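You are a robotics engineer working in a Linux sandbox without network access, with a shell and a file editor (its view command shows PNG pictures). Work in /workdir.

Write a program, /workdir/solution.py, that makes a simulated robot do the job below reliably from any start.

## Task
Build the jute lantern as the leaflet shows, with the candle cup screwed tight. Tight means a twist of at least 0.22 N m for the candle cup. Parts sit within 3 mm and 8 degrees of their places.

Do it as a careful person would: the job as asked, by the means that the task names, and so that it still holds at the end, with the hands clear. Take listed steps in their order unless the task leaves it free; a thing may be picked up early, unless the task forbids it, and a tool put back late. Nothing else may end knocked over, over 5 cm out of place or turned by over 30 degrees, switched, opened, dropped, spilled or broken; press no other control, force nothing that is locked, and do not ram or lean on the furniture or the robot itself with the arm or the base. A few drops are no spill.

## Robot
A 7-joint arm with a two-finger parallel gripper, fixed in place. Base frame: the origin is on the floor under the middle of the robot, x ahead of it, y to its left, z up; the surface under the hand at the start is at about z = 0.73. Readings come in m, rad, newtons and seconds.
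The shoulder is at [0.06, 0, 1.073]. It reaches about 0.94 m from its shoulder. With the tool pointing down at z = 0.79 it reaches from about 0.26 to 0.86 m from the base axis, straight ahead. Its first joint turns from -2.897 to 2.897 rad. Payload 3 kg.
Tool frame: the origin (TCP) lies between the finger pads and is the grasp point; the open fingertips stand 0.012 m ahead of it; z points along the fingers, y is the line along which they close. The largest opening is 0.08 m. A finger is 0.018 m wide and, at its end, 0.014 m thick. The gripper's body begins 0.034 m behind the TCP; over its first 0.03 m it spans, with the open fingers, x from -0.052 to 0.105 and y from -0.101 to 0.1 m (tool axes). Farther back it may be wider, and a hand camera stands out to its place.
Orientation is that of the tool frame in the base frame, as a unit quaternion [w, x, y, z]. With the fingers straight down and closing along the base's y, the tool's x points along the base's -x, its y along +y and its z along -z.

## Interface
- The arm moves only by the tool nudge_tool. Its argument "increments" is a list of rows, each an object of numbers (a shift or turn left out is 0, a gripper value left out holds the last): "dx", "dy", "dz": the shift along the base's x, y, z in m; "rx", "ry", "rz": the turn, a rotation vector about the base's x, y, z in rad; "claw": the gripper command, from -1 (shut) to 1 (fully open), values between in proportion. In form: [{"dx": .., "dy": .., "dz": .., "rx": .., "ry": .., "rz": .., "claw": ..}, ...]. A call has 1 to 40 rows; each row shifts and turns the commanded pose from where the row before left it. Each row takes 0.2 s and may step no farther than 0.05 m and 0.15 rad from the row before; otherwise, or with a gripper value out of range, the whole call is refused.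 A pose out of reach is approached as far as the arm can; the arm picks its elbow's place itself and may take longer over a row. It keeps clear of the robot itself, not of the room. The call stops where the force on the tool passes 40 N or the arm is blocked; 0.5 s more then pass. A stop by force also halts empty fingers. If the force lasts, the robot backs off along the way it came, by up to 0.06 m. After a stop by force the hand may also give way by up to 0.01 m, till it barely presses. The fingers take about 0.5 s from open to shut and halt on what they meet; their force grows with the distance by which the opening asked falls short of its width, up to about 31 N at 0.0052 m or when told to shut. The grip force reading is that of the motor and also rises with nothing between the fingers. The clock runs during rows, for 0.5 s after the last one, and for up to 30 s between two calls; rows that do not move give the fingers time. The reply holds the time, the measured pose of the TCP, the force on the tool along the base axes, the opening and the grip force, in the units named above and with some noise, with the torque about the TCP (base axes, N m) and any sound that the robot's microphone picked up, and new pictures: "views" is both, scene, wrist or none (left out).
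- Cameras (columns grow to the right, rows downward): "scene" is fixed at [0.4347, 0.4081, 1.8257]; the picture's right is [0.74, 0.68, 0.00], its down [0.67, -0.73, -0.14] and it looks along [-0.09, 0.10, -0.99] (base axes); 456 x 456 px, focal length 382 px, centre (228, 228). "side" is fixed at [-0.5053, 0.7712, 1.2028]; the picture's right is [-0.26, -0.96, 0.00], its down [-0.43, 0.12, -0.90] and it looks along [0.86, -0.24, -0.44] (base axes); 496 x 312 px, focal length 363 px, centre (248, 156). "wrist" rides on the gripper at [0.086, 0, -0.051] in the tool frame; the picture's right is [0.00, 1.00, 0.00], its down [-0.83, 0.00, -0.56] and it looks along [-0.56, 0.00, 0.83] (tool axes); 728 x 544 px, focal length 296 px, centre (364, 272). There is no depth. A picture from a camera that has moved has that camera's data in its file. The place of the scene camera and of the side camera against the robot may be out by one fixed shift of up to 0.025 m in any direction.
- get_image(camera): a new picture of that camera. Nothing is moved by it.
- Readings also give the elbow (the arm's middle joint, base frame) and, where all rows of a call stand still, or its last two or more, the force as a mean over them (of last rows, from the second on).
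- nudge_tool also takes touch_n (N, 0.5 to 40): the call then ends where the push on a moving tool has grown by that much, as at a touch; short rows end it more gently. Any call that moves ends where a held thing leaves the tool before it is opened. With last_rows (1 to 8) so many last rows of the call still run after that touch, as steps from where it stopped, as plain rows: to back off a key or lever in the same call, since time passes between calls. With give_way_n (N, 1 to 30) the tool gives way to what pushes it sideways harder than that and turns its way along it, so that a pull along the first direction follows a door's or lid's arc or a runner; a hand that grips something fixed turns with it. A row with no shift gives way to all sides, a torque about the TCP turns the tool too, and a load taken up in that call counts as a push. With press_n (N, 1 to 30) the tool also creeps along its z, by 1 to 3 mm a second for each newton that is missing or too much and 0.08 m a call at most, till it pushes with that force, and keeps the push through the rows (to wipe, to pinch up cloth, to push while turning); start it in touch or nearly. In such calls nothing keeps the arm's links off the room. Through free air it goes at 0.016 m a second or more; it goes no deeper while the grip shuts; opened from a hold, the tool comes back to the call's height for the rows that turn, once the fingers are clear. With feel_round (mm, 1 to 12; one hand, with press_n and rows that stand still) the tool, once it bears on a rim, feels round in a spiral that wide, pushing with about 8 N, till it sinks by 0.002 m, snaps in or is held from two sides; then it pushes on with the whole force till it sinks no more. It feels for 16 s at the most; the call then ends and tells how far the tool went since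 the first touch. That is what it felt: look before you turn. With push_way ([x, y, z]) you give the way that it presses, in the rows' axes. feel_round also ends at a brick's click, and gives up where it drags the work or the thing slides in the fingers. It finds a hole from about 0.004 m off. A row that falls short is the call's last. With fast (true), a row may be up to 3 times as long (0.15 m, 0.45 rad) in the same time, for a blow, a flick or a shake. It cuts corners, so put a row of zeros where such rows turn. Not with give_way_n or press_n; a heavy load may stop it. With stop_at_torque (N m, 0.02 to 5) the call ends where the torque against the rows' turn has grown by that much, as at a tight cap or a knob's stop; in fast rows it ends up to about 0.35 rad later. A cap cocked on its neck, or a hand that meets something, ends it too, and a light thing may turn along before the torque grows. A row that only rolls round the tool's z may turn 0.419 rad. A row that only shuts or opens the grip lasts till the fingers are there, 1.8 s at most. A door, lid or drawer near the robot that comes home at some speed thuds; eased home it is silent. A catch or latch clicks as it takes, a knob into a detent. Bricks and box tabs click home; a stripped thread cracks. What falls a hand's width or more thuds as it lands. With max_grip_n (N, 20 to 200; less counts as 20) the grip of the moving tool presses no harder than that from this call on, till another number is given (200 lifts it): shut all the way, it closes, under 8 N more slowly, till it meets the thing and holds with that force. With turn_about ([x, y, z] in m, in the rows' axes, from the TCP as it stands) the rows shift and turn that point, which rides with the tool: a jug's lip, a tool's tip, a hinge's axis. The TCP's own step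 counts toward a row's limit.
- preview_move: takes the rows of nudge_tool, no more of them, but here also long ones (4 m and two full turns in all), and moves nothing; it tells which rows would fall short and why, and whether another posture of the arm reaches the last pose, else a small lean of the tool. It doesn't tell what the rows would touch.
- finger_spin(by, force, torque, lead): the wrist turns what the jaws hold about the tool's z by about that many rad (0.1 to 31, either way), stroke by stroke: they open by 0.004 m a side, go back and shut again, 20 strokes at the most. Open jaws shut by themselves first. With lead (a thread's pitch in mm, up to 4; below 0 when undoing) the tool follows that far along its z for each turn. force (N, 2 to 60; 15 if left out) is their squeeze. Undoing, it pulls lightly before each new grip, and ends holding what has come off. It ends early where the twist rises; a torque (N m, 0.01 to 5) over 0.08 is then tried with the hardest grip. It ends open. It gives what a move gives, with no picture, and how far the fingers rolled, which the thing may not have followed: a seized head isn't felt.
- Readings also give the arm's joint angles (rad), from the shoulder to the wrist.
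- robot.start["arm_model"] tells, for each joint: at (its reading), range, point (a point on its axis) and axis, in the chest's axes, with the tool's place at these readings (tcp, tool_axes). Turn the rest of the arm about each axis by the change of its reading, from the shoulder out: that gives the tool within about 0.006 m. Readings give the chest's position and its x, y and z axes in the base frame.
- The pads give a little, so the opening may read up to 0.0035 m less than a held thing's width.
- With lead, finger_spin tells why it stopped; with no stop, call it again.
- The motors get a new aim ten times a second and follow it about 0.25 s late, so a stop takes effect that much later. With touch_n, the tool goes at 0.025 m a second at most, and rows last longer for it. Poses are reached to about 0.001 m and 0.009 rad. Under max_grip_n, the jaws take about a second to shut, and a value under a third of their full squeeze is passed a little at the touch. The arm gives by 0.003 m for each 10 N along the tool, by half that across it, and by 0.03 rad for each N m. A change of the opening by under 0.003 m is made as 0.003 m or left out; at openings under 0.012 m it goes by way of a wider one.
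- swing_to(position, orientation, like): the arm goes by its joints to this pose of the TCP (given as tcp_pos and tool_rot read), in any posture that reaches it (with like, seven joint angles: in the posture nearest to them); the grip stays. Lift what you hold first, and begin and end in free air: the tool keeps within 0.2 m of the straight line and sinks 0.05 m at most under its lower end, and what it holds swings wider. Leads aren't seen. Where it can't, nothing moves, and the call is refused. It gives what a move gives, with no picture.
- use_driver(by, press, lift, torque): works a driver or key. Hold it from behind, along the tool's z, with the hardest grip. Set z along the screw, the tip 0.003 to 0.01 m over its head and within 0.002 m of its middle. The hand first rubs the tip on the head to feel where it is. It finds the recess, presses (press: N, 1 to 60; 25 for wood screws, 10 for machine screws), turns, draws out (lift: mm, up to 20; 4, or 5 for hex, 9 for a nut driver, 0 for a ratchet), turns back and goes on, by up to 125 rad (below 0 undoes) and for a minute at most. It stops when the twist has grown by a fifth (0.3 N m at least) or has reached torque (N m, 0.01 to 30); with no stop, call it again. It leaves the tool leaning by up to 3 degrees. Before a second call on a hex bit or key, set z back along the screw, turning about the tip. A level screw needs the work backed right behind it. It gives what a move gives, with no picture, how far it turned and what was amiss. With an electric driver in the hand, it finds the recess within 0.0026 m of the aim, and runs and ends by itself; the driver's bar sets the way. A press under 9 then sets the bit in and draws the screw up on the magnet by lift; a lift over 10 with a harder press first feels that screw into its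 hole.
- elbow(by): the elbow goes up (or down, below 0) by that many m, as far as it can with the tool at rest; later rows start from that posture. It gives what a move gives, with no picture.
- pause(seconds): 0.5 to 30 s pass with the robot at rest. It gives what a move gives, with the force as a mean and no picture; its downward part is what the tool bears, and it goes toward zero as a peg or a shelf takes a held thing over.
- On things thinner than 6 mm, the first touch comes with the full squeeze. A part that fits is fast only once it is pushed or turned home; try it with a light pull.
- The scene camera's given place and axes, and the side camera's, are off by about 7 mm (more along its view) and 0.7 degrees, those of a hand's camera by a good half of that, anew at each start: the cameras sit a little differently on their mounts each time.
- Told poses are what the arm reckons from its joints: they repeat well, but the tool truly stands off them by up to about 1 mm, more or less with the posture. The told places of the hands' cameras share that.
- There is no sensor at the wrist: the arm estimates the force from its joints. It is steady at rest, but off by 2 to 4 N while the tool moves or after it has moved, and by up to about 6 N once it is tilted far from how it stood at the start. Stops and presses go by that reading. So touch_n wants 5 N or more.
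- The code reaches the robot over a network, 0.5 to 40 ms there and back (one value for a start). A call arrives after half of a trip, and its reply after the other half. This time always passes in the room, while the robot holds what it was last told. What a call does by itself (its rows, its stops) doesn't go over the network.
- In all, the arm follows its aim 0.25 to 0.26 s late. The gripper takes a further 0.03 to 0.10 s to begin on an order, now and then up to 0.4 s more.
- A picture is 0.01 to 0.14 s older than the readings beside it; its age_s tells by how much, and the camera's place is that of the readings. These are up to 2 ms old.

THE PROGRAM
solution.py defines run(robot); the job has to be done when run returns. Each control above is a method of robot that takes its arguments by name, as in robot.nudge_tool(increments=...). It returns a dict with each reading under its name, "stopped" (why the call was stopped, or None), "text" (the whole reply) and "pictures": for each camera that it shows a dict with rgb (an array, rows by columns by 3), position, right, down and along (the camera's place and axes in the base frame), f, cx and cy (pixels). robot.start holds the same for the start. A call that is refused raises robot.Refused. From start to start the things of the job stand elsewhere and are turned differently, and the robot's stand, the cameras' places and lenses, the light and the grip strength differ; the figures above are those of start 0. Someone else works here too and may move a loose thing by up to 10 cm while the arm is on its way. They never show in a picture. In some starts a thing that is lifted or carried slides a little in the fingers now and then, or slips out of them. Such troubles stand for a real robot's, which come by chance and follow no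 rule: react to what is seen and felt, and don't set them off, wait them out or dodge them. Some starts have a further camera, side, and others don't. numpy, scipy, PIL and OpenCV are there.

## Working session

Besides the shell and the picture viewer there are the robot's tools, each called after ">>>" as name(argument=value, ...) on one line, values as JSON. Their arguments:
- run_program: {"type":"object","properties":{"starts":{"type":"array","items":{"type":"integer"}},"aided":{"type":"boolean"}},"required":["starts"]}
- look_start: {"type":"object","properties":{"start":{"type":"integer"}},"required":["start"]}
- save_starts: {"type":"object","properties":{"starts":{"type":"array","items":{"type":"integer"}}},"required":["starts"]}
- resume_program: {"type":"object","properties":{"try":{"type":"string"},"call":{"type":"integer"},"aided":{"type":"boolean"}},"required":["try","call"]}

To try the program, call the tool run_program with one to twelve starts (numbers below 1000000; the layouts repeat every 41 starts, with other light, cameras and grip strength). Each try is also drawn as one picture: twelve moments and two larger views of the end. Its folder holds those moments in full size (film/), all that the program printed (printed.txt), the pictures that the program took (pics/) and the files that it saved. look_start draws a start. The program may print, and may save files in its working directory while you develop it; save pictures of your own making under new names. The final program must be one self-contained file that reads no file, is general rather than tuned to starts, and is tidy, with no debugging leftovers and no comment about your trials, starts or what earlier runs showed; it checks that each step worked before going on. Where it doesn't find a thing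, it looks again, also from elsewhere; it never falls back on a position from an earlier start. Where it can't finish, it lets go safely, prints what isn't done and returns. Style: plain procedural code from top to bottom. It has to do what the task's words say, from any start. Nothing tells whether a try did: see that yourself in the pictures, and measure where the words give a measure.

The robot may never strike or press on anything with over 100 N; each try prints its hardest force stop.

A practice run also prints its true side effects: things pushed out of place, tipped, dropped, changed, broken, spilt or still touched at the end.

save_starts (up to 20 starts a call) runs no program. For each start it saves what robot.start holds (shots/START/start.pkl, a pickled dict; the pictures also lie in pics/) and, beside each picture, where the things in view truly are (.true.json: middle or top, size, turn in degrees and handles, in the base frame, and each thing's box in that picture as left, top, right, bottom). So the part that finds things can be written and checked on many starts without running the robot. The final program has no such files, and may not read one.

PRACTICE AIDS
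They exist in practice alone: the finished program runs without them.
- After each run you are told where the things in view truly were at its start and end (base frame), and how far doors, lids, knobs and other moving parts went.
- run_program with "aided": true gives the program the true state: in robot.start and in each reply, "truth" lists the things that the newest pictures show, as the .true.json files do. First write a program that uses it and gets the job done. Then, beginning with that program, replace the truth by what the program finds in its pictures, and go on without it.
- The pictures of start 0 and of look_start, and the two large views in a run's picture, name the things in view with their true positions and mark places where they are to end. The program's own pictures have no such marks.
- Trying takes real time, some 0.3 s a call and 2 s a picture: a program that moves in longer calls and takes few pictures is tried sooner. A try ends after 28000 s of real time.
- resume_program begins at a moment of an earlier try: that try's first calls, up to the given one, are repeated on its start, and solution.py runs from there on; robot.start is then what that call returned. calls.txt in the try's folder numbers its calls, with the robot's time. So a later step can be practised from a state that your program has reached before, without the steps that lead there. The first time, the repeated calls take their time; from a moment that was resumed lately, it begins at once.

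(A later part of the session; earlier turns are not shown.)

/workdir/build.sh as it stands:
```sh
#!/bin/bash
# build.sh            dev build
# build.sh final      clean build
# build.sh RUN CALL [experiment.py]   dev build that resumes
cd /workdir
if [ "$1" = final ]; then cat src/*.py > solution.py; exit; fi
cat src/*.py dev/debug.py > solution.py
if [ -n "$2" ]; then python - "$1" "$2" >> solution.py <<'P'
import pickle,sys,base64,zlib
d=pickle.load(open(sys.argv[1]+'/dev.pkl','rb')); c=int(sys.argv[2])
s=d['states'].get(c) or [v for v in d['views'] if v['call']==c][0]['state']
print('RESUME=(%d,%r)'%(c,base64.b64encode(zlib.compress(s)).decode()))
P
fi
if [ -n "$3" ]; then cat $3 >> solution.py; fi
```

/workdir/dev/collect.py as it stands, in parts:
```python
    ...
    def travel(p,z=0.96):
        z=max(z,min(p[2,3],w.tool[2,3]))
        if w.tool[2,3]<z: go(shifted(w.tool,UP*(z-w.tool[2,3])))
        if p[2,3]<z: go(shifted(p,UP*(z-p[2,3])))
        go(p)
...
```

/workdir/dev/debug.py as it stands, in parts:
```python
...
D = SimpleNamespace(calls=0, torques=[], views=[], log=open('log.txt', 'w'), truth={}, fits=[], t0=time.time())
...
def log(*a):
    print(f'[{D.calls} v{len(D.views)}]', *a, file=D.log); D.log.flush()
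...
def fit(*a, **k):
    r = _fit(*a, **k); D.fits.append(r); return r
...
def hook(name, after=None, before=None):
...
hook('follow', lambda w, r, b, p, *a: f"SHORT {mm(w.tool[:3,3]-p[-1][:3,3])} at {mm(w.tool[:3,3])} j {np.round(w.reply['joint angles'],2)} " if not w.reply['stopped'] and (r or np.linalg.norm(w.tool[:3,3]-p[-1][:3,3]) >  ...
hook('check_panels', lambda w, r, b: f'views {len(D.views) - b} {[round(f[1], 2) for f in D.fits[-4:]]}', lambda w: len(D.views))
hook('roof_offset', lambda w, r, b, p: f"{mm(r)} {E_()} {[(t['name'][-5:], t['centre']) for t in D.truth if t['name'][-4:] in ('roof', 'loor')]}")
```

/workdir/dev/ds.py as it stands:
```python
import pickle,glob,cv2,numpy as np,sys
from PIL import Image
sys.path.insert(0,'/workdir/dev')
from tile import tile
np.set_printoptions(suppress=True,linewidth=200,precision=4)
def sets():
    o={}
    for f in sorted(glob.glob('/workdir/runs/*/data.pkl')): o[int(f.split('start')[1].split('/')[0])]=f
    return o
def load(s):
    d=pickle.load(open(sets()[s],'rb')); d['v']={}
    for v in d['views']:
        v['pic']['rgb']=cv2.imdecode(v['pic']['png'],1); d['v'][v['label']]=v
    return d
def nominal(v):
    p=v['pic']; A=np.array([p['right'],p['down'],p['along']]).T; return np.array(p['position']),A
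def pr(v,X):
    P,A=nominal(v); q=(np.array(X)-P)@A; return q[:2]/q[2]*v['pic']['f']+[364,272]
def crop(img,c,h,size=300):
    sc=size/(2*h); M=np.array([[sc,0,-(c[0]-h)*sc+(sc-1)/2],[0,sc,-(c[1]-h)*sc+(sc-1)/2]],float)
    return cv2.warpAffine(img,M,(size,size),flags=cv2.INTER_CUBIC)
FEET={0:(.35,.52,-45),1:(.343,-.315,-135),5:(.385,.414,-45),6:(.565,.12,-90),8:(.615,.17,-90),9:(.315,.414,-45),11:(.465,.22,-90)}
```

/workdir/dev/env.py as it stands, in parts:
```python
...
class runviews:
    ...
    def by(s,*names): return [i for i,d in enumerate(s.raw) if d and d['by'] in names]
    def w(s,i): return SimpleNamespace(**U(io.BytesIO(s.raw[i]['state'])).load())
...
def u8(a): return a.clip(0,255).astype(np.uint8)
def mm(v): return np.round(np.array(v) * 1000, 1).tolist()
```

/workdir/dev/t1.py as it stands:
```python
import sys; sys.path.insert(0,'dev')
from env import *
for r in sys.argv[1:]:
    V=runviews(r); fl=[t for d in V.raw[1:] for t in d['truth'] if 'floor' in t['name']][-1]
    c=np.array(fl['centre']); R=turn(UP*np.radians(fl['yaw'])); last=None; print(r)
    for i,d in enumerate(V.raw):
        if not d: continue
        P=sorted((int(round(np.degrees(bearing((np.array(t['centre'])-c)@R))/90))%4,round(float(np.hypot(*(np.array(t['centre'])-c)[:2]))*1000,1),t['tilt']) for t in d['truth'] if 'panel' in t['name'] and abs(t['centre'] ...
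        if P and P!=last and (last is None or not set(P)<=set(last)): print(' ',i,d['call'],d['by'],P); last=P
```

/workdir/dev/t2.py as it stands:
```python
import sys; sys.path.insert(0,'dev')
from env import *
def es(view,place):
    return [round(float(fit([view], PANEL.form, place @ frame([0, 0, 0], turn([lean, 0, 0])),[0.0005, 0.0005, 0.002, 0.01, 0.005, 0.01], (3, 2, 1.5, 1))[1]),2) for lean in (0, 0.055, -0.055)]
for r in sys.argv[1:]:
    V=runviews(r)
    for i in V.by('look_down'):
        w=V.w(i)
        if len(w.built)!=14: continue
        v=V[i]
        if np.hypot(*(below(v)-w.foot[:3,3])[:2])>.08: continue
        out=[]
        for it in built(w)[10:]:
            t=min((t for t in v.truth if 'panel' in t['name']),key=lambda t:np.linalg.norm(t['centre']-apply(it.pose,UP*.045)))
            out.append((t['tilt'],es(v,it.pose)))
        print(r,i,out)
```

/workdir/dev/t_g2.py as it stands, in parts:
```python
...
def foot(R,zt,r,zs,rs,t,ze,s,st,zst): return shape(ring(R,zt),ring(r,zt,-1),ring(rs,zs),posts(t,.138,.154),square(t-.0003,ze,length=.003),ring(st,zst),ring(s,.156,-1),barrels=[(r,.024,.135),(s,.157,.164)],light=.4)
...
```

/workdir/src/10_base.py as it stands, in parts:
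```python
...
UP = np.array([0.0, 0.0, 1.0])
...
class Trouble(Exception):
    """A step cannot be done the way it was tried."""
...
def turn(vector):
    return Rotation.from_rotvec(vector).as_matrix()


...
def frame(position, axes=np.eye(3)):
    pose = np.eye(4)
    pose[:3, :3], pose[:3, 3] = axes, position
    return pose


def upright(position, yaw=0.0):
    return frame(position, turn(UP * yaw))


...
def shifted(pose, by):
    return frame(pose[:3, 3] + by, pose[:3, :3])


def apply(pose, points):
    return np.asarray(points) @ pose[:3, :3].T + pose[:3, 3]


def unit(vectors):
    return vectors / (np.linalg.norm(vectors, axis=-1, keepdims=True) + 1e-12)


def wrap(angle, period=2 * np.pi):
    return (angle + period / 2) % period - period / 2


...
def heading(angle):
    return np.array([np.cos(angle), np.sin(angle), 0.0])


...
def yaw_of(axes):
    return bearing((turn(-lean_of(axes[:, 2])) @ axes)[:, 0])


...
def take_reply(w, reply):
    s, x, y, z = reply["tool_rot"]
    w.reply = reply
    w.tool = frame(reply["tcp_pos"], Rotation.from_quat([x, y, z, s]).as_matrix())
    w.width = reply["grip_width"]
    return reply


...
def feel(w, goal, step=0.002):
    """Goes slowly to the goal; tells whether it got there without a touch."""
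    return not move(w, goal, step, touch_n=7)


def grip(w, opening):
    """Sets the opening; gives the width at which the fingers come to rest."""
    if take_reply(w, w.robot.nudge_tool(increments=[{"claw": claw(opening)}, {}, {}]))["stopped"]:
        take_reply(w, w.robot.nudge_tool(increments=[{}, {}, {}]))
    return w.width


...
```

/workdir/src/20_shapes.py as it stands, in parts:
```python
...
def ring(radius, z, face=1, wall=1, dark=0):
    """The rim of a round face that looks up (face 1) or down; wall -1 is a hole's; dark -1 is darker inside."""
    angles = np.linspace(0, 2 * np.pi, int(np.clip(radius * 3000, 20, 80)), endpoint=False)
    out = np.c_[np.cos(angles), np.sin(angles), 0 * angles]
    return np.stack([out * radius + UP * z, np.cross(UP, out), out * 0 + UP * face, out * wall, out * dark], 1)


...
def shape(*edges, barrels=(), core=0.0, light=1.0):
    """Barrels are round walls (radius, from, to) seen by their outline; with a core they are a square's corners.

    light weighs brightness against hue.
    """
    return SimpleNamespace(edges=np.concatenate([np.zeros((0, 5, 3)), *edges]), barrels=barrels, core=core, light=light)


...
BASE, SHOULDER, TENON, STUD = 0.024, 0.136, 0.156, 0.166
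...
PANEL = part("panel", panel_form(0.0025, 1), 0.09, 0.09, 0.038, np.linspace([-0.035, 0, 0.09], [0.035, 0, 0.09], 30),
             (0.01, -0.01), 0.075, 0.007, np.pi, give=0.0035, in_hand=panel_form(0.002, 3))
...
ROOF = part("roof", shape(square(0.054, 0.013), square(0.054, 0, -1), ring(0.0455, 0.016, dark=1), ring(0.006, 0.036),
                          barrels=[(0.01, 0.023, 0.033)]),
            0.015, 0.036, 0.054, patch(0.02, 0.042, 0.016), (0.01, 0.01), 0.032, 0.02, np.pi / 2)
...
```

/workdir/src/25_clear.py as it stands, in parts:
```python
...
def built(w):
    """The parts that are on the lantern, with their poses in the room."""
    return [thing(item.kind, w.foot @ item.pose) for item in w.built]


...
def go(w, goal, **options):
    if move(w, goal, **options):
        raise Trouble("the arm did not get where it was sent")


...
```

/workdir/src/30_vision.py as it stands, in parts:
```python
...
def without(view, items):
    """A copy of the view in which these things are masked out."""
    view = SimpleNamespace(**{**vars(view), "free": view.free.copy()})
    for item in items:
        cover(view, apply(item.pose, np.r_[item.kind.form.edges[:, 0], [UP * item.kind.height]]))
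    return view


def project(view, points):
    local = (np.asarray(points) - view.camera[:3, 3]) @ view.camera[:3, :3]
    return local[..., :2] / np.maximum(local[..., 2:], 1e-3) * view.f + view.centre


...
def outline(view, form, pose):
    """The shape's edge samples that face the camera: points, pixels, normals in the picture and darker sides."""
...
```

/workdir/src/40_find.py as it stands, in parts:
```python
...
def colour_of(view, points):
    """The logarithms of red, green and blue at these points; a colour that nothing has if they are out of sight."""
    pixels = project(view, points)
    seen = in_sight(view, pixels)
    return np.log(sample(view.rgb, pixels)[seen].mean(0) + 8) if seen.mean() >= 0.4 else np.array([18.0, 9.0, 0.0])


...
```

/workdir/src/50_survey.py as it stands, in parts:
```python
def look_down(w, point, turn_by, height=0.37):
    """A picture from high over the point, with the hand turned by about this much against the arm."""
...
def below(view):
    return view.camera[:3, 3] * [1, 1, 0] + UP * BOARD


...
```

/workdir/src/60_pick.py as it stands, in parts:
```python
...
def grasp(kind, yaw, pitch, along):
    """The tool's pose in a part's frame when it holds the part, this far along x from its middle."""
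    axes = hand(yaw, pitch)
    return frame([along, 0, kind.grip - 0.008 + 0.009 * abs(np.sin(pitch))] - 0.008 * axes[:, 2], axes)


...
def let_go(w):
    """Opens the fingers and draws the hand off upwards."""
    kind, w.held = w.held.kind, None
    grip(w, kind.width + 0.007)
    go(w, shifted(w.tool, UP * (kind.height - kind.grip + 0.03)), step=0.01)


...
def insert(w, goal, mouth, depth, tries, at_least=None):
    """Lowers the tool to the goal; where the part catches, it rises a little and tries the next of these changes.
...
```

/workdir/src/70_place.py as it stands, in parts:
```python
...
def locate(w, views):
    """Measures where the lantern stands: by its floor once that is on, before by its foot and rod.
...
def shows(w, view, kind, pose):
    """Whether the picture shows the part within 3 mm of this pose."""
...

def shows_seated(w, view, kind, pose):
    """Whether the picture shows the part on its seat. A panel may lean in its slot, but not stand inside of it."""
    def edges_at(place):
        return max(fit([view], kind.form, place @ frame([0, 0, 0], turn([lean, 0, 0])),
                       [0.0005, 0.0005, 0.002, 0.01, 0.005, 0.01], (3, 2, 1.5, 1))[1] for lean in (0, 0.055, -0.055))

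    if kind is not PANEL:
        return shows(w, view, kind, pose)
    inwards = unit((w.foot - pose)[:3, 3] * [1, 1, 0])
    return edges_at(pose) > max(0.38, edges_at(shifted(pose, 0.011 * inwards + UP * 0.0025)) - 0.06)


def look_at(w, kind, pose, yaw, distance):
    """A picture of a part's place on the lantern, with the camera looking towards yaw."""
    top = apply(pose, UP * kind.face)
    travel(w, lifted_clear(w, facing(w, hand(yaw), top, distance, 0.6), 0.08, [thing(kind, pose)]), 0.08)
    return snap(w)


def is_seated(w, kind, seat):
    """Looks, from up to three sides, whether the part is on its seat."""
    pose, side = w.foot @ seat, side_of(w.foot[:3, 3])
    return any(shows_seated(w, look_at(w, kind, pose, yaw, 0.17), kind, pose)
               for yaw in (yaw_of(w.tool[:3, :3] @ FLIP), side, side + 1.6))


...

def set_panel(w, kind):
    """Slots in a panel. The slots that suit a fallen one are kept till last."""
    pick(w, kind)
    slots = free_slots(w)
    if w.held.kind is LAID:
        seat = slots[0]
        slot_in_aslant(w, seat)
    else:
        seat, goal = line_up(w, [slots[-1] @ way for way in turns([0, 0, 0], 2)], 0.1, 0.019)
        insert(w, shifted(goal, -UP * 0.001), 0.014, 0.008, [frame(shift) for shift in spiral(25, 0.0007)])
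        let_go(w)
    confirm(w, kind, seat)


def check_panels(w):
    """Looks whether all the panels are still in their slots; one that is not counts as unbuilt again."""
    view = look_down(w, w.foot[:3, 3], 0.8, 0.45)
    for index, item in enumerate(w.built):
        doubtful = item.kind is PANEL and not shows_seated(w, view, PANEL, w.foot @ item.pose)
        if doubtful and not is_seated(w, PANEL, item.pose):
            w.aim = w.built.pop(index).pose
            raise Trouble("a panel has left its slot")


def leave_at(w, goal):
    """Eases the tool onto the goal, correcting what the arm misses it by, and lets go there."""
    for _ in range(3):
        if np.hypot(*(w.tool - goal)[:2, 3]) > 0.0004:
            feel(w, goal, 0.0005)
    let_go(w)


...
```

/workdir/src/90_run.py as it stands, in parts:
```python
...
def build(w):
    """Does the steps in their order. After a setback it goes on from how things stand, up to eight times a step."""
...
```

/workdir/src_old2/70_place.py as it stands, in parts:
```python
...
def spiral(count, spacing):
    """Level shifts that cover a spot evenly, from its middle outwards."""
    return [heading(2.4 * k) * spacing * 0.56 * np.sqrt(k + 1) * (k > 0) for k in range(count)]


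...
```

```bash
cd /workdir && python - <<'E'
Q='src/70_place.py'
s=open(Q).read()
i=s.index('def shows_seated(');j=s.index('def look_at(')
s=s[:i]+'''def panel_edges(view, pose):
    """The share of a panel's edges that the picture shows here: with it upright, and with it leaning in its slot."""
    straight, *leaning = (fit([view], PANEL.form, pose @ frame([0, 0, 0], turn([lean, 0, 0])),
                              [0.0005, 0.0005, 0.002, 0.01, 0.005, 0.01], (3, 2, 1.5, 1))[1]
                          for lean in (0, 0.055, -0.055))
    return straight, max(leaning)


def shows_seated(w, view, kind, pose):
    """Whether the picture shows the part on its seat. A panel may lean in its slot, but not stand inside of it."""
    if kind is not PANEL:
        return shows(w, view, kind, pose)
    inside = shifted(pose, 0.011 * unit((w.foot - pose)[:3, 3] * [1, 1, 0]) + UP * 0.0025)
    return max(panel_edges(view, pose)) > max(0.38, max(panel_edges(view, inside)) - 0.06)


'''+s[j:]
i=s.index('def check_panels(');j=s.index('def leave_at(')
s=s[:i]+'''def leaning_panels(w):
    """The places of the panels that lean in their slots. One that has left its slot counts as unbuilt again."""
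    view, places = look_down(w, w.foot[:3, 3], 0.8, 0.45), []
    for index, item in enumerate(built(w)):
        if item.kind is PANEL:
            if not (shows_seated(w, view, PANEL, item.pose) or is_seated(w, PANEL, w.built[index].pose)):
                w.aim = w.built.pop(index).pose
                raise Trouble("a panel has left its slot")
            straight, leaning = panel_edges(view, item.pose)
            places += [item.pose] if leaning > straight + 0.13 else []
    return places


def right_panels(w):
    """Brings each panel that leans upright, between the nearly closed fingers, and looks again."""
    for _ in range(3):
        places = leaning_panels(w)
        if not places:
            return
        for place in places:
            goal = shifted(min((place @ grasp(PANEL, yaw, 0, 0) for yaw in (0, np.pi)), key=strain), UP * 0.012)
            travel(w, shifted(goal, UP * 0.025), 0.026)
            if feel(w, goal):
                grip(w, 0.009)
                grip(w, 0.016)
            go(w, shifted(goal, UP * 0.03), step=0.005)


'''+s[j:]
s=s.replace('    check_panels(w)\n','    right_panels(w)\n')
open(Q,'w').write(s)
s=open('dev/debug.py').read()
i=s.index("hook('check_panels'");j=s.index('\n',i)
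s=s[:i]+'''hook('leaning_panels', lambda w, r, b: f"views {len(D.views) - b} leaning {len(r)} tilts {[t['tilt'] for t in D.truth if 'panel' in t['name']]}", lambda w: len(D.views))'''+s[j:]
open('dev/debug.py','w').write(s)
E
grep -n "check_panels" src/*.py dev/debug.py; grep -n "def recover" -A16 src/90_run.py | head -3
cat > dev/leanx.py <<'E'

def experiment(w):
    for n in range(3):
        right_panels(w)
        for k, item in enumerate(built(w)[10:]):
            place = item.pose @ frame([0, 0.0055 * (-1) ** (n + k * (n == 2)), 0])
            goal = shifted(min((place @ grasp(PANEL, yaw, 0, 0) for yaw in (0, np.pi)), key=strain), UP * 0.012)
            travel(w, shifted(goal, UP * 0.025), 0.03); feel(w, goal); grip(w, 0.008); grip(w, 0.025); go(w, shifted(goal, UP * 0.03), step=0.005)
        log('TIPPED')
    build(w)
    look_at(w, ROOF, built(w)[-1].pose, 0, .25); log([(t['name'][-5:], t['tilt']) for t in D.truth if t['name'][-4:] in ('anel','roof')])
E
./build.sh runs/066_start93 570 dev/leanx.py
```

```text
20:def recover(w, kind):
21-    """Gets ready for another attempt: looks whether the part has come to rest on the lantern, and forgets the rest."""
22-    if w.held:
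```

>>> resume_program(try="066_start93", call=570, aided=true)

```text
start 93: the program ran to its end; ended at 1360 s after 165 calls; force stops 0; side effects: none; picture: runs/071_start93/film.png
truly, at the start (base frame, m): wound drum middle [0.425, 0.375, 0.749], turned 41.0 degrees; walnut disc middle [0.345, 0.625, 0.743], turned -17.0 degrees; wound drum middle [0.46, 0.635, 0.749], turned 126.0 degrees; walnut disc middle [0.33, 0.541, 0.743], turned 141.0 degrees; wound drum middle [0.61, 0.603, 0.745], turned 76.0 degrees; walnut disc middle [0.43, 0.54, 0.743], turned 130.0 degrees; wound drum middle [0.42, 0.477, 0.747], turned 67.0 degrees; slotted lantern floor middle [0.316, -0.033, 0.748], turned 97.0 degrees; battery candle middle [0.48, -0.102, 0.764], turned 61.0 degrees; wound shade panel middle [0.514, 0.007, 0.783], turned -87.0 degrees; wound shade panel middle [0.564, 0.01, 0.783], turned -87.0 degrees; wound shade panel middle [0.523, -0.132, 0.783], turned -87.0 degrees; wound shade panel middle [0.573, -0.129, 0.783], turned -87.0 degrees; lantern roof middle [0.333, -0.192, 0.756], turned 97.0 degrees; candle cup middle [0.456, 0.029, 0.75], turned -7.0 degrees; drum board middle [0.437, 0.514, 0.737], turned -88.0 degrees
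truly, at the end (base frame, m): wound drum middle [0.465, 0.219, 0.765], turned 2.0 degrees; wound drum middle [0.465, 0.219, 0.797], turned 85.0 degrees; wound drum middle [0.465, 0.22, 0.828], turned -68.0 degrees; slotted lantern floor middle [0.465, 0.22, 0.876], turned 161.0 degrees; wound shade panel middle [0.506, 0.206, 0.917], turned -109.0 degrees; wound shade panel middle [0.451, 0.18, 0.917], turned 161.0 degrees; wound shade panel middle [0.479, 0.26, 0.917], turned -19.0 degrees; wound shade panel middle [0.425, 0.233, 0.917], turned -109.0 degrees; lantern roof middle [0.466, 0.22, 0.97], turned 161.0 degrees; lantern foot middle [0.465, 0.22, 0.813], turned -107.0 degrees
```

```bash
cd /workdir && cut -c1-160 runs/071_start93/log.txt; cat > solution.py <<'E'
def run(robot):
    print(robot.start['tcp_pos'], robot.start['grip_width'], robot.start['force'], robot.start['stopped'])
    r = robot.nudge_tool(increments=[{'claw': -1}, {}, {}], views='wrist')
    print(r['stopped'], r['tcp_pos'], r['force'], r['grip_width'], r['finger_force'])
E
```

```text
[573 v1] leaning_panels views 1 leaning 1 tilts [0, 0, 0, 3]
[583 v2] leaning_panels views 1 leaning 0 tilts [0, 0, 0, 1]
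[608 v2] TIPPED
[612 v3] leaning_panels views 1 leaning 1 tilts [0, 3, 3, 0]
[622 v4] leaning_panels views 1 leaning 1 tilts [0, 3, 2, 0]
[632 v5] leaning_panels views 1 leaning 0 tilts [0, 3, 2, 0]
[657 v5] TIPPED
[661 v6] leaning_panels views 1 leaning 1 tilts [0, 3, 3, 0]
[671 v7] leaning_panels views 1 leaning 0 tilts [0, 3, 0, 0]
[696 v7] TIPPED
[696 v7] ===== 16 roof
[700 v8] leaning_panels views 1 leaning 0 tilts [3, 3, 0, 3]
[705 v10] examine roof e=0.48 at [332.0, -192.2, 738.9] lean 0.0 err [-1.0, -0.2, 0.9] yaw -0.4 pitch 0 open 0.036 wrist -0.1 room 20.0
[711 v11] take e=0.47 bias [0.9, 0.2, -0.6] width 18.9 f 32.1 inhand [0.2, 0.4, 32.0] j [-0.6  0.1  0.   2.9 -0.   0.1 -0.7]
[717 v13] check_grip e=0.56 n=1 slide [0.1, 0.3, -0.1] twist [ 0.2 -0.1 -0.1] err [-0.1, -1.5, 0.7] yaw -0.2
[717 v13] locate e=0.73 top [465.2, 219.1, 886.7] moved [0.0, 0.0, 0.0] yaw 70.7 lean [-0.01  0.03]
[721 v13]   stop  [0.4668, 0.2189, 0.9857] [-0.3, 0.2, 0.7] 0.0189
[721 v13] insert calls 2 off [0.8, -0.1, 2.6] F [-0.3, 0.2, 0.7]
[730 v15] roof_offset [1.1, 0.1, -0.0] e=0.50 [('floor', [0.465, 0.22, 0.876]), (' roof', [0.466, 0.22, 0.97])]
[732 v16] is_seated True roof views 1 like 1.00 e=0.55 off [1.0, -0.6, 0.5] err [-0.7, -0.9, 2.2] yaw -0.3 t=1355 real=293
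[735 v17] [('panel', 0), ('panel', 0), ('panel', 0), ('panel', 0), (' roof', 0)]
```

>>> resume_program(try="070_start21", call=267)

```text
start 21: the program ran to its end; ended at 461 s after 1 calls; force stops 1, the hardest at 52 N; side effects: jl cup is still touched; picture: runs/072_start21/film.png
truly, at the start (base frame, m): wound drum middle [0.543, 0.343, 0.749], turned -124.0 degrees; walnut disc middle [0.462, 0.368, 0.743], turned 174.0 degrees; wound drum middle [0.435, 0.455, 0.749], turned -90.0 degrees; walnut disc middle [0.391, 0.389, 0.743], turned 127.0 degrees; wound drum middle [0.518, 0.213, 0.748], turned -98.0 degrees; walnut disc middle [0.336, 0.488, 0.743], turned 93.0 degrees; wound drum middle [0.442, 0.243, 0.747], turned -34.0 degrees; slotted lantern floor middle [0.334, -0.105, 0.748], turned 105.0 degrees; battery candle middle [0.476, -0.171, 0.764], turned 67.0 degrees; wound shade panel middle [0.52, -0.154, 0.783], turned -93.0 degrees; wound shade panel middle [0.57, -0.156, 0.783], turned -93.0 degrees; wound shade panel middle [0.513, -0.293, 0.783], turned -93.0 degrees; wound shade panel middle [0.563, -0.296, 0.783], turned -93.0 degrees; lantern roof middle [0.326, -0.361, 0.756], turned -131.0 degrees; candle cup middle [0.34, -0.231, 0.75], turned -101.0 degrees; lantern foot middle [0.465, 0.07, 0.813], turned -90.0 degrees
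truly, at the end (base frame, m): wound drum middle [0.465, 0.07, 0.765], turned -146.0 degrees; walnut disc middle [0.465, 0.07, 0.781], turned 130.0 degrees; wound drum middle [0.465, 0.07, 0.797], turned -135.0 degrees; walnut disc middle [0.465, 0.071, 0.813], turned 82.0 degrees; wound drum middle [0.466, 0.07, 0.828], turned -120.0 degrees; walnut disc middle [0.465, 0.07, 0.842], turned 48.0 degrees; wound drum middle [0.465, 0.07, 0.856], turned -56.0 degrees; slotted lantern floor middle [0.465, 0.07, 0.875], turned 179.0 degrees; battery candle middle [0.476, -0.171, 0.764], turned 67.0 degrees; wound shade panel middle [0.52, -0.154, 0.783], turned -93.0 degrees; wound shade panel middle [0.57, -0.156, 0.783], turned -93.0 degrees; wound shade panel middle [0.513, -0.293, 0.783], turned -93.0 degrees; wound shade panel middle [0.563, -0.296, 0.783], turned -93.0 degrees; lantern roof middle [0.326, -0.361, 0.756], turned -131.0 degrees; candle cup middle [0.34, -0.231, 0.75], turned -101.0 degrees; shade board middle [0.432, -0.219, 0.739], turned -93.0 degrees
[0.34, -0.231, 0.7561] 0.0595 [-2.0, 0.3, 0.9] None
stopped in row 2: the force on the tool passed its limit at 52 N (the readings are from after the stop); the commanded pose is now the measured one [0.3399, -0.2308, 0.7564] [-2.7, 1.5, 2.4] 0.0429 31.6
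```

```bash
cd /workdir && ./build.sh final; python dev/t1.py 071_start93; python dev/t2.py 071_start93; cat > dev/t3.py <<'E'
import sys; sys.path.insert(0,'dev')
from env import *
from PIL import Image
V=runviews('071_start93'); row=[]
for i in (2,3,8):
    v=V[i]; w=v.w; c=project(v,apply(w.foot,UP*.23)); h=85; im=crop(u8(v.rgb*1.3),c,h,510); sc=510/(2*h)
    for it in built(w)[10:]:
        for p in outline(v,PANEL.form,it.pose)[1]: cv2.circle(im,tuple((((p-c+h)*sc+(sc-1)/2)*16).astype(int).tolist()),10,(0,255,0),-1,cv2.LINE_AA,4)
    row.append(im)
Image.fromarray(np.hstack(row)).save('dev/o1.png')
E
python dev/t3.py
```

```text
071_start93
  1 573 look_down [(0, 40.2, 3), (1, 43.3, 0), (2, 43.3, 0), (3, 42.4, 0)]
  2 583 look_down [(0, 42.4, 1), (1, 43.3, 0), (2, 43.3, 0), (3, 42.4, 0)]
  3 612 look_down [(0, 42.4, 0), (1, 45.2, 3), (2, 43.3, 0), (3, 45.2, 3)]
  4 622 look_down [(0, 42.4, 0), (1, 45.2, 3), (2, 43.3, 0), (3, 44.3, 2)]
  5 632 look_down [(0, 42.4, 0), (1, 45.2, 3), (2, 43.3, 0), (3, 41.1, 2)]
  6 661 look_down [(0, 42.4, 0), (1, 41.1, 3), (2, 43.3, 0), (3, 45.2, 3)]
  7 671 look_down [(0, 42.4, 0), (1, 41.1, 3), (2, 43.3, 0), (3, 43.3, 0)]
  8 700 look_down [(0, 45.2, 3), (1, 45.5, 3), (2, 44.6, 3), (3, 42.4, 0)]
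  14 727 look_at [(0, 42.1, 0), (1, 42.4, 0), (2, 43.3, 0), (3, 42.4, 0)]
071_start93 1 [(0, [0.74, 0.32, 0.62]), (3, [0.25, 0.67, 0.11]), (0, [0.7, 0.32, 0.53]), (0, [0.63, 0.24, 0.48])]
071_start93 2 [(0, [0.76, 0.32, 0.61]), (1, [0.63, 0.59, 0.25]), (0, [0.72, 0.28, 0.53]), (0, [0.65, 0.24, 0.47])]
071_start93 3 [(3, [0.5, 0.76, 0.45]), (0, [0.59, 0.5, 0.24]), (0, [0.69, 0.31, 0.44]), (3, [0.54, 0.63, 0.47])]
071_start93 4 [(2, [0.57, 0.77, 0.42]), (0, [0.61, 0.54, 0.23]), (0, [0.65, 0.29, 0.5]), (3, [0.55, 0.62, 0.51])]
071_start93 5 [(2, [0.71, 0.3, 0.55]), (0, [0.64, 0.53, 0.26]), (0, [0.66, 0.28, 0.55]), (3, [0.53, 0.61, 0.52])]
071_start93 6 [(3, [0.49, 0.77, 0.46]), (0, [0.62, 0.5, 0.23]), (0, [0.68, 0.32, 0.5]), (3, [0.66, 0.26, 0.71])]
071_start93 7 [(0, [0.73, 0.32, 0.57]), (0, [0.63, 0.62, 0.22]), (0, [0.68, 0.32, 0.49]), (3, [0.66, 0.24, 0.75])]
071_start93 8 [(0, [0.73, 0.31, 0.59]), (3, [0.68, 0.51, 0.59]), (3, [0.71, 0.71, 0.44]), (3, [0.49, 0.6, 0.51])]
```

View /workdir/dev/o1.png

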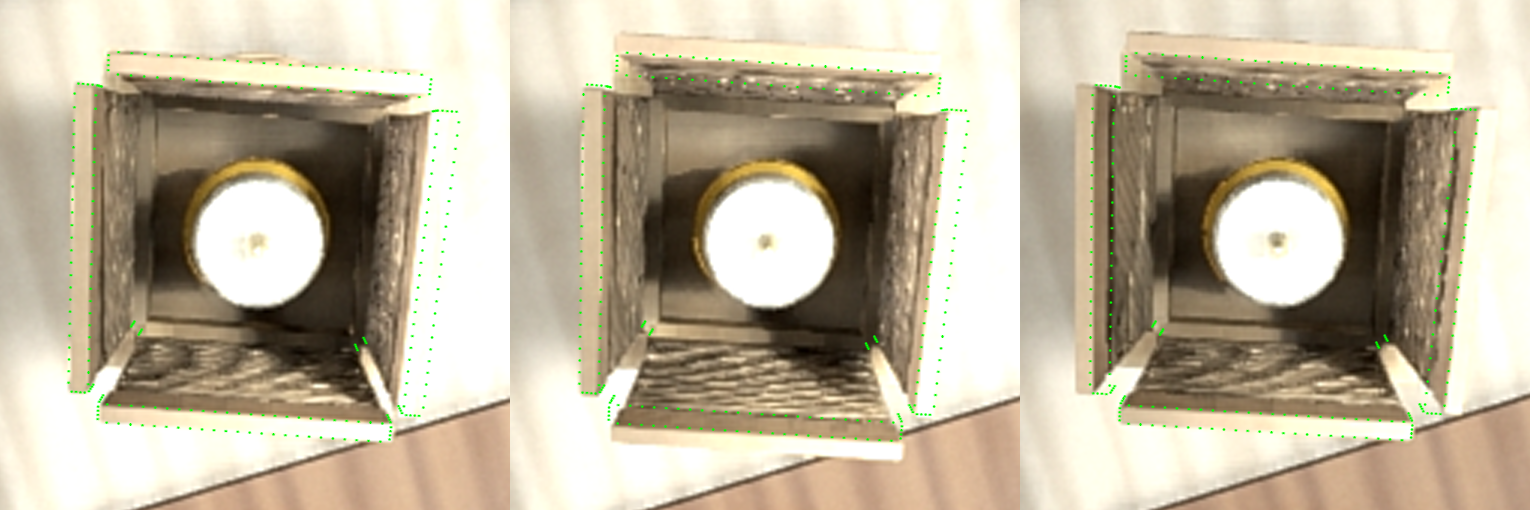

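```bash
cd /workdir && cat > dev/t2.py <<'E'
import sys; sys.path.insert(0,'dev')
from env import *
def step(w,view,pose):
    inwards=unit((w.foot-pose)[:3,3]*[1,1,0]); top=apply(pose,PANEL.paint)
    return round(float((colour_of(view,top)-colour_of(view,top+0.005*inwards)).mean()),2)
for r in sys.argv[1:]:
    V=runviews(r)
    for i in V.by('look_down'):
        w=V.w(i)
        if len(w.built)!=14: continue
        v=V[i]
        if np.hypot(*(below(v)-w.foot[:3,3])[:2])>.08: continue
        out=[]
        for it in built(w)[10:]:
            t=min((t for t in v.truth if 'panel' in t['name']),key=lambda t:np.linalg.norm(t['centre']-apply(it.pose,UP*.045)))
            out.append((t['tilt']*int(np.sign(np.hypot(*(t['centre']-w.foot[:3,3])[:2])-.043)),step(w,v,it.pose)))
        print(r,i,out)
E
python dev/t2.py 066_start93 066_start128 066_start6 066_start51 068_start51 071_start93
```

```text
066_start93 158 [(0, 0.81), (-3, -0.03), (0, 0.56), (0, 0.55)]
066_start128 153 [(0, 0.91), (0, 0.67), (0, 0.69), (0, 0.44)]
066_start6 158 [(0, 0.86), (0, 0.45), (0, 0.6), (0, 0.41)]
066_start51 141 [(0, 0.75), (0, 0.53), (0, 0.73), (0, 0.55)]
068_start51 1 [(0, 0.78), (0, 0.57), (0, 0.54), (0, 0.54)]
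068_start51 15 [(0, 0.68), (0, 0.56), (0, 0.62), (0, 0.51)]
068_start51 31 [(0, 0.69), (0, 0.63), (0, 0.68), (-3, -0.19)]
068_start51 49 [(0, 0.69), (0, 0.62), (0, 0.64), (-3, -0.17)]
071_start93 1 [(0, 0.74), (-3, -0.02), (0, 0.54), (0, 0.55)]
071_start93 2 [(0, 0.75), (-1, 0.47), (0, 0.54), (0, 0.52)]
071_start93 3 [(3, -0.09), (0, 0.63), (0, 0.55), (3, 0.12)]
071_start93 4 [(2, -0.23), (0, 0.61), (0, 0.57), (3, 0.19)]
071_start93 5 [(-2, 0.24), (0, 0.7), (0, 0.63), (3, 0.14)]
071_start93 6 [(3, -0.11), (0, 0.73), (0, 0.53), (-3, -0.22)]
071_start93 7 [(0, 0.72), (0, 0.7), (0, 0.57), (-3, -0.23)]
071_start93 8 [(0, 0.71), (3, 0.11), (3, 0.05), (3, 0.24)]
```

```bash
cd /workdir && python - <<'E'
Q='src/70_place.py'
s=open(Q).read(); o=open('src_old7/70_place.py').read()
i=s.index('def panel_edges(');j=s.index('def look_at(')
s=s[:i]+o[o.index('def shows_seated('):o.index('def look_at(')]+s[j:]
i=s.index('def leaning_panels(');j=s.index('def right_panels(')
s=s[:i]+'''def leans(w, view, pose):
    """Whether a panel leans in its slot. Seen from above, an upright one has its light top beside its dark inside."""
    top, inwards = apply(pose, PANEL.paint), unit((w.foot - pose)[:3, 3] * [1, 1, 0])
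    return np.mean(colour_of(view, top) - colour_of(view, top + 0.005 * inwards)) < 0.27


def leaning_panels(w):
    """The places of the panels that lean. One that has left its slot counts as unbuilt again."""
    view = look_down(w, w.foot[:3, 3], 0.8, 0.45)
    for index, item in enumerate(w.built):
        doubtful = item.kind is PANEL and not shows_seated(w, view, PANEL, w.foot @ item.pose)
        if doubtful and not is_seated(w, PANEL, item.pose):
            w.aim = w.built.pop(index).pose
            raise Trouble("a panel has left its slot")
    return [item.pose for item in built(w) if item.kind is PANEL and leans(w, view, item.pose)]


'''+s[j:]
a='''spiral(25, 0.0007)])
        let_go(w)
'''
assert a in s
s=s.replace(a,'''spiral(25, 0.0007)])
        steady_panel(w)
        let_go(w)
''')
s=s.replace('''def set_panel(w, kind):''','''def steady_panel(w):
    """Lets a panel come to rest upright between the nearly closed fingers."""
    grip(w, 0.0085)
    take_reply(w, w.robot.pause(seconds=1.5))


def set_panel(w, kind):''')
a='''    """Brings each panel that leans upright, between the nearly closed fingers, and looks again."""'''
assert a in s
s=s.replace(a,'''    """Brings each panel that leans upright, and looks again."""''')
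s=s.replace('''                grip(w, 0.009)
''','''                steady_panel(w)
''')
open(Q,'w').write(s)
E
./build.sh runs/066_start93 570 dev/leanx.py
```

```text
(no output)
```

>>> resume_program(try="066_start93", call=570, aided=true)

```text
start 93: the program ran to its end; ended at 1625 s after 296 calls; force stops 0; side effects: none; picture: runs/073_start93/film.png
truly, at the start (base frame, m): wound drum middle [0.425, 0.375, 0.749], turned 41.0 degrees; walnut disc middle [0.345, 0.625, 0.743], turned -17.0 degrees; wound drum middle [0.46, 0.635, 0.749], turned 126.0 degrees; walnut disc middle [0.33, 0.541, 0.743], turned 141.0 degrees; wound drum middle [0.61, 0.603, 0.745], turned 76.0 degrees; walnut disc middle [0.43, 0.54, 0.743], turned 130.0 degrees; wound drum middle [0.42, 0.477, 0.747], turned 67.0 degrees; slotted lantern floor middle [0.316, -0.033, 0.748], turned 97.0 degrees; battery candle middle [0.48, -0.102, 0.764], turned 61.0 degrees; wound shade panel middle [0.514, 0.007, 0.783], turned -87.0 degrees; wound shade panel middle [0.564, 0.01, 0.783], turned -87.0 degrees; wound shade panel middle [0.523, -0.132, 0.783], turned -87.0 degrees; wound shade panel middle [0.573, -0.129, 0.783], turned -87.0 degrees; lantern roof middle [0.333, -0.192, 0.756], turned 97.0 degrees; candle cup middle [0.456, 0.029, 0.75], turned -7.0 degrees; drum board middle [0.437, 0.514, 0.737], turned -88.0 degrees
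truly, at the end (base frame, m): wound drum middle [0.465, 0.219, 0.765], turned 2.0 degrees; wound drum middle [0.465, 0.219, 0.797], turned 85.0 degrees; wound drum middle [0.465, 0.22, 0.828], turned -68.0 degrees; slotted lantern floor middle [0.465, 0.22, 0.876], turned 161.0 degrees; wound shade panel middle [0.506, 0.206, 0.917], turned -109.0 degrees; wound shade panel middle [0.451, 0.179, 0.917], turned 161.0 degrees; wound shade panel middle [0.478, 0.259, 0.917], turned -19.0 degrees; wound shade panel middle [0.425, 0.234, 0.917], turned -109.0 degrees; lantern roof middle [0.464, 0.218, 0.97], turned 161.0 degrees; lantern foot middle [0.465, 0.22, 0.813], turned -107.0 degrees
Setback: the roof slipped out of the fingers.
```

```bash
cd /workdir && grep -v pause runs/073_start93/log.txt | cut -c1-160
```

```text
[573 v1] leaning_panels views 1 leaning 1 tilts [0, 0, 0, 3]
[584 v2] leaning_panels views 1 leaning 0 tilts [0, 0, 0, 2]
[609 v2] TIPPED
[613 v3] leaning_panels views 1 leaning 2 tilts [0, 3, 3, 2]
[632 v4] leaning_panels views 1 leaning 0 tilts [0, 1, 0, 0]
[657 v4] TIPPED
[661 v5] leaning_panels views 1 leaning 3 tilts [3, 3, 3, 0]
[688 v6] leaning_panels views 1 leaning 0 tilts [0, 0, 0, 0]
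[713 v6] TIPPED
[713 v6] ===== 16 roof
[716 v6] swing_to  None [0.5168, 0.2035, 1.1197] None [ 0.39 -0.18  0.03  2.14  0.01  1.18 -0.81]
[719 v7] leaning_panels views 1 leaning 3 tilts [0, 3, 3, 3]
[746 v8] leaning_panels views 1 leaning 1 tilts [0, 3, 0, 0]
[757 v9] leaning_panels views 1 leaning 1 tilts [0, 3, 0, 0]
[770 v11] examine roof e=0.48 at [332.0, -192.0, 739.2] lean 0.0 err [-1.0, -0.0, 1.2] yaw -0.4 pitch 0 open 0.036 wrist -0.1 room 20.0
[776 v12] take e=0.49 bias [0.8, 0.2, -0.2] width 18.9 f 31.9 inhand [-0.1, 0.4, 31.4] j [-0.3  0.1 -0.3  2.9  0.3  0.1 -1. ]
[778 v12] HEARD thud
[778 v12]   stop stopped in row 7: the held thing left the tool; the commande [0.4471, -0.076, 1.0213] [-0.4, 0.4, -1.7] 0.0
[778 v12] TROUBLE in follow the roof slipped out of the fingers last fit 0.49
[783 v13] find_lantern_again [464.1, 216.6, 730.0]
[790 v16] is_seated False roof views 3 like 0.00 e=0.23 off [-0.4, -0.8, -0.6] err [29.1, 315.6, 215.5] yaw 44.8 t=1460 real=437
[798 v20] rummage roof  .
[798 v20] stuck_on_lantern 0 .
[798 v20] ===== 16 roof
[801 v21] leaning_panels views 1 leaning 2 tilts [0, 1, 0, 0]
[820 v22] leaning_panels views 1 leaning 0 tilts [0, 3, 3, 0]
[832 v26] survey roof[434,-100]57
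[837 v28] examine roof e=0.44 at [434.2, -99.6, 739.5] lean 0.0 err [-0.8, -0.6, 1.5] yaw 0.1 pitch 0 open 0.036 wrist -0.1 room 20.0
[843 v29] take e=0.43 bias [-0.3, 0.0, 0.2] width 18.9 f 31.4 inhand [-0.3, 0.0, 31.7] j [-0.5  0.2  0.2  2.7 -0.2  0.2 -0.6]
[849 v31] check_grip e=0.57 n=1 slide [0.3, 0.1, -0.4] twist [ 0.1 -0.7 -0.1] err [0.3, -0.9, 1.4] yaw -0.0
[849 v31] locate e=0.51 top [464.1, 216.6, 886.0] moved [0.0, 0.0, 0.0] yaw 70.8 lean [0. 0.]
[853 v31]   stop  [0.4651, 0.2163, 0.9857] [-1.6, 0.5, 0.7] 0.0189
[853 v31] insert calls 2 off [1.0, 0.0, 3.5] F [-1.6, 0.5, 0.7]
[861 v33] roof_offset [-0.1, 0.3, 0.0] e=0.51 [('floor', [0.465, 0.22, 0.876]), (' roof', [0.464, 0.218, 0.97])]
[863 v34] is_seated True roof views 1 like 0.99 e=0.60 off [0.0, -0.3, 0.7] err [0.1, -1.4, 1.5] yaw -0.2 t=1620 real=609
[866 v35] [('panel', 0), ('panel', 1), ('panel', 3), ('panel', 0), (' roof', 0)]
```

```bash
cd /workdir && cat > dev/t1.py <<'E'
import sys; sys.path.insert(0,'dev')
from env import *
CORE=shape(ring(0.0218,TENON+0.024),ring(0.0174,TENON+0.0515,dark=1))
CUPR=shape(ring(0.0218,TENON+0.024),light=0.2)
for r in ('066_start93','066_start128','066_start6','066_start51'):
    V=runviews(r); L=V.by('look_at'); n=V.by('line_up')[-1]
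    before=[i for i in L if i<n][-5:]; top=before[-1]+1; assert V.raw[top]['by']=='look_down'
    known=V.w(top).foot; B=[V[i] for i in before]; T=V[top]; print(r)
    def loc(views):
        def f(w): locate(w,views); return w.foot
        return f
    def core(form,mask):
        def f(w): return fit([without(T,built(w)[9:10]) if mask else T],form,w.foot,[.002,.002,.0003,0,0,0],(5,3,2,1.5,1,1))[0]
        return f
    for name,f in (('0,4',loc([B[0],B[4]])),('0,2,4',loc([B[0],B[2],B[4]])),('0,4,T',loc([B[0],B[4],T])),('T',loc([T])),('core',core(CORE,0)),('cup',core(CUPR,0))):
        out=[];ya=[]
        for k in range(7):
            w=V.w(top); w.foot=shifted(known,heading(k*1.05)*.004*(k>0))@upright([0,0,0],.03*(-1)**k*(k>0))
            try: p=f(w); out.append(float(np.linalg.norm(mm(apply(p-known,UP*.24))[:2]).round(1))); ya.append(abs(np.degrees(wrap(yaw_of(p[:3,:3])-yaw_of(known[:3,:3])))))
            except Trouble: out.append(None)
        print('  ',name,out,'yaw %.1f'%max(ya))
E
python dev/t1.py
```

```text
066_start93
   0,4 [0.6, 0.6, 0.6, 0.6, 0.5, 3.0, 3.0] yaw 0.5
   0,2,4 [0.5, 0.5, 0.5, 0.5, 0.5, 2.9, 3.1] yaw 0.5
   0,4,T [0.6, 0.6, 0.5, 3.4, 4.5, 3.0, 3.0] yaw 0.6
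   T [1.0, 0.8, 0.7, 2.9, 4.7, 4.1, 0.2] yaw 2.7
   core [0.4, 0.4, 0.4, 0.4, 0.4, 0.3, 0.4] yaw 1.7
   cup [0.5, 1.8, 2.4, 1.6, 1.2, 1.4, 1.7] yaw 1.7
066_start128
   0,4 [0.9, 2.4, 0.6, 1.1, 1.1, 0.9, 2.3] yaw 1.6
   0,2,4 [0.9, 0.7, 6.3, 3.8, 1.0, 0.9, 0.7] yaw 0.4
   0,4,T [0.9, 2.2, 0.9, 1.0, 3.7, 0.7, 2.3] yaw 1.2
   T [0.9, 0.4, 0.8, 0.6, 0.2, 5.2, 0.4] yaw 1.9
   core [0.8, 0.7, 0.7, 0.8, 0.8, 0.8, 0.8] yaw 1.7
   cup [1.3, 3.2, 2.9, 1.4, 1.7, 1.6, 1.6] yaw 1.7
066_start6
   0,4 [0.3, 0.4, 0.3, 3.0, 0.1, 3.4, 3.4] yaw 0.2
   0,2,4 [0.1, 0.2, 0.2, 4.3, 0.1, 1.3, 0.4] yaw 1.3
   0,4,T [0.3, 0.6, 0.4, 0.3, 0.8, 3.3, 3.5] yaw 1.0
   T [1.0, 1.1, 0.9, 0.7, 4.0, 3.8, 1.1] yaw 3.7
   core [1.0, 1.1, 1.1, 1.1, 1.1, 1.0, 1.0] yaw 1.7
   cup [0.6, 3.3, 2.8, 2.8, 0.4, 0.4, 2.5] yaw 1.7
066_start51
   0,4 [0.4, 0.4, 3.4, 3.4, 0.4, 3.4, 3.5] yaw 0.5
   0,2,4 [0.4, 0.4, 3.4, 3.5, 0.3, 3.4, 3.4] yaw 0.5
   0,4,T [0.4, 0.4, 3.4, 3.5, 0.2, 3.4, 3.6] yaw 0.5
   T [1.2, 0.9, 0.9, 0.8, 4.4, 3.8, 0.8] yaw 1.2
   core [0.7, 0.7, 0.8, 0.7, 0.7, 0.6, 0.6] yaw 1.7
   cup [0.4, 2.3, 1.7, 1.9, 1.8, 1.2, 2.1] yaw 1.7
```

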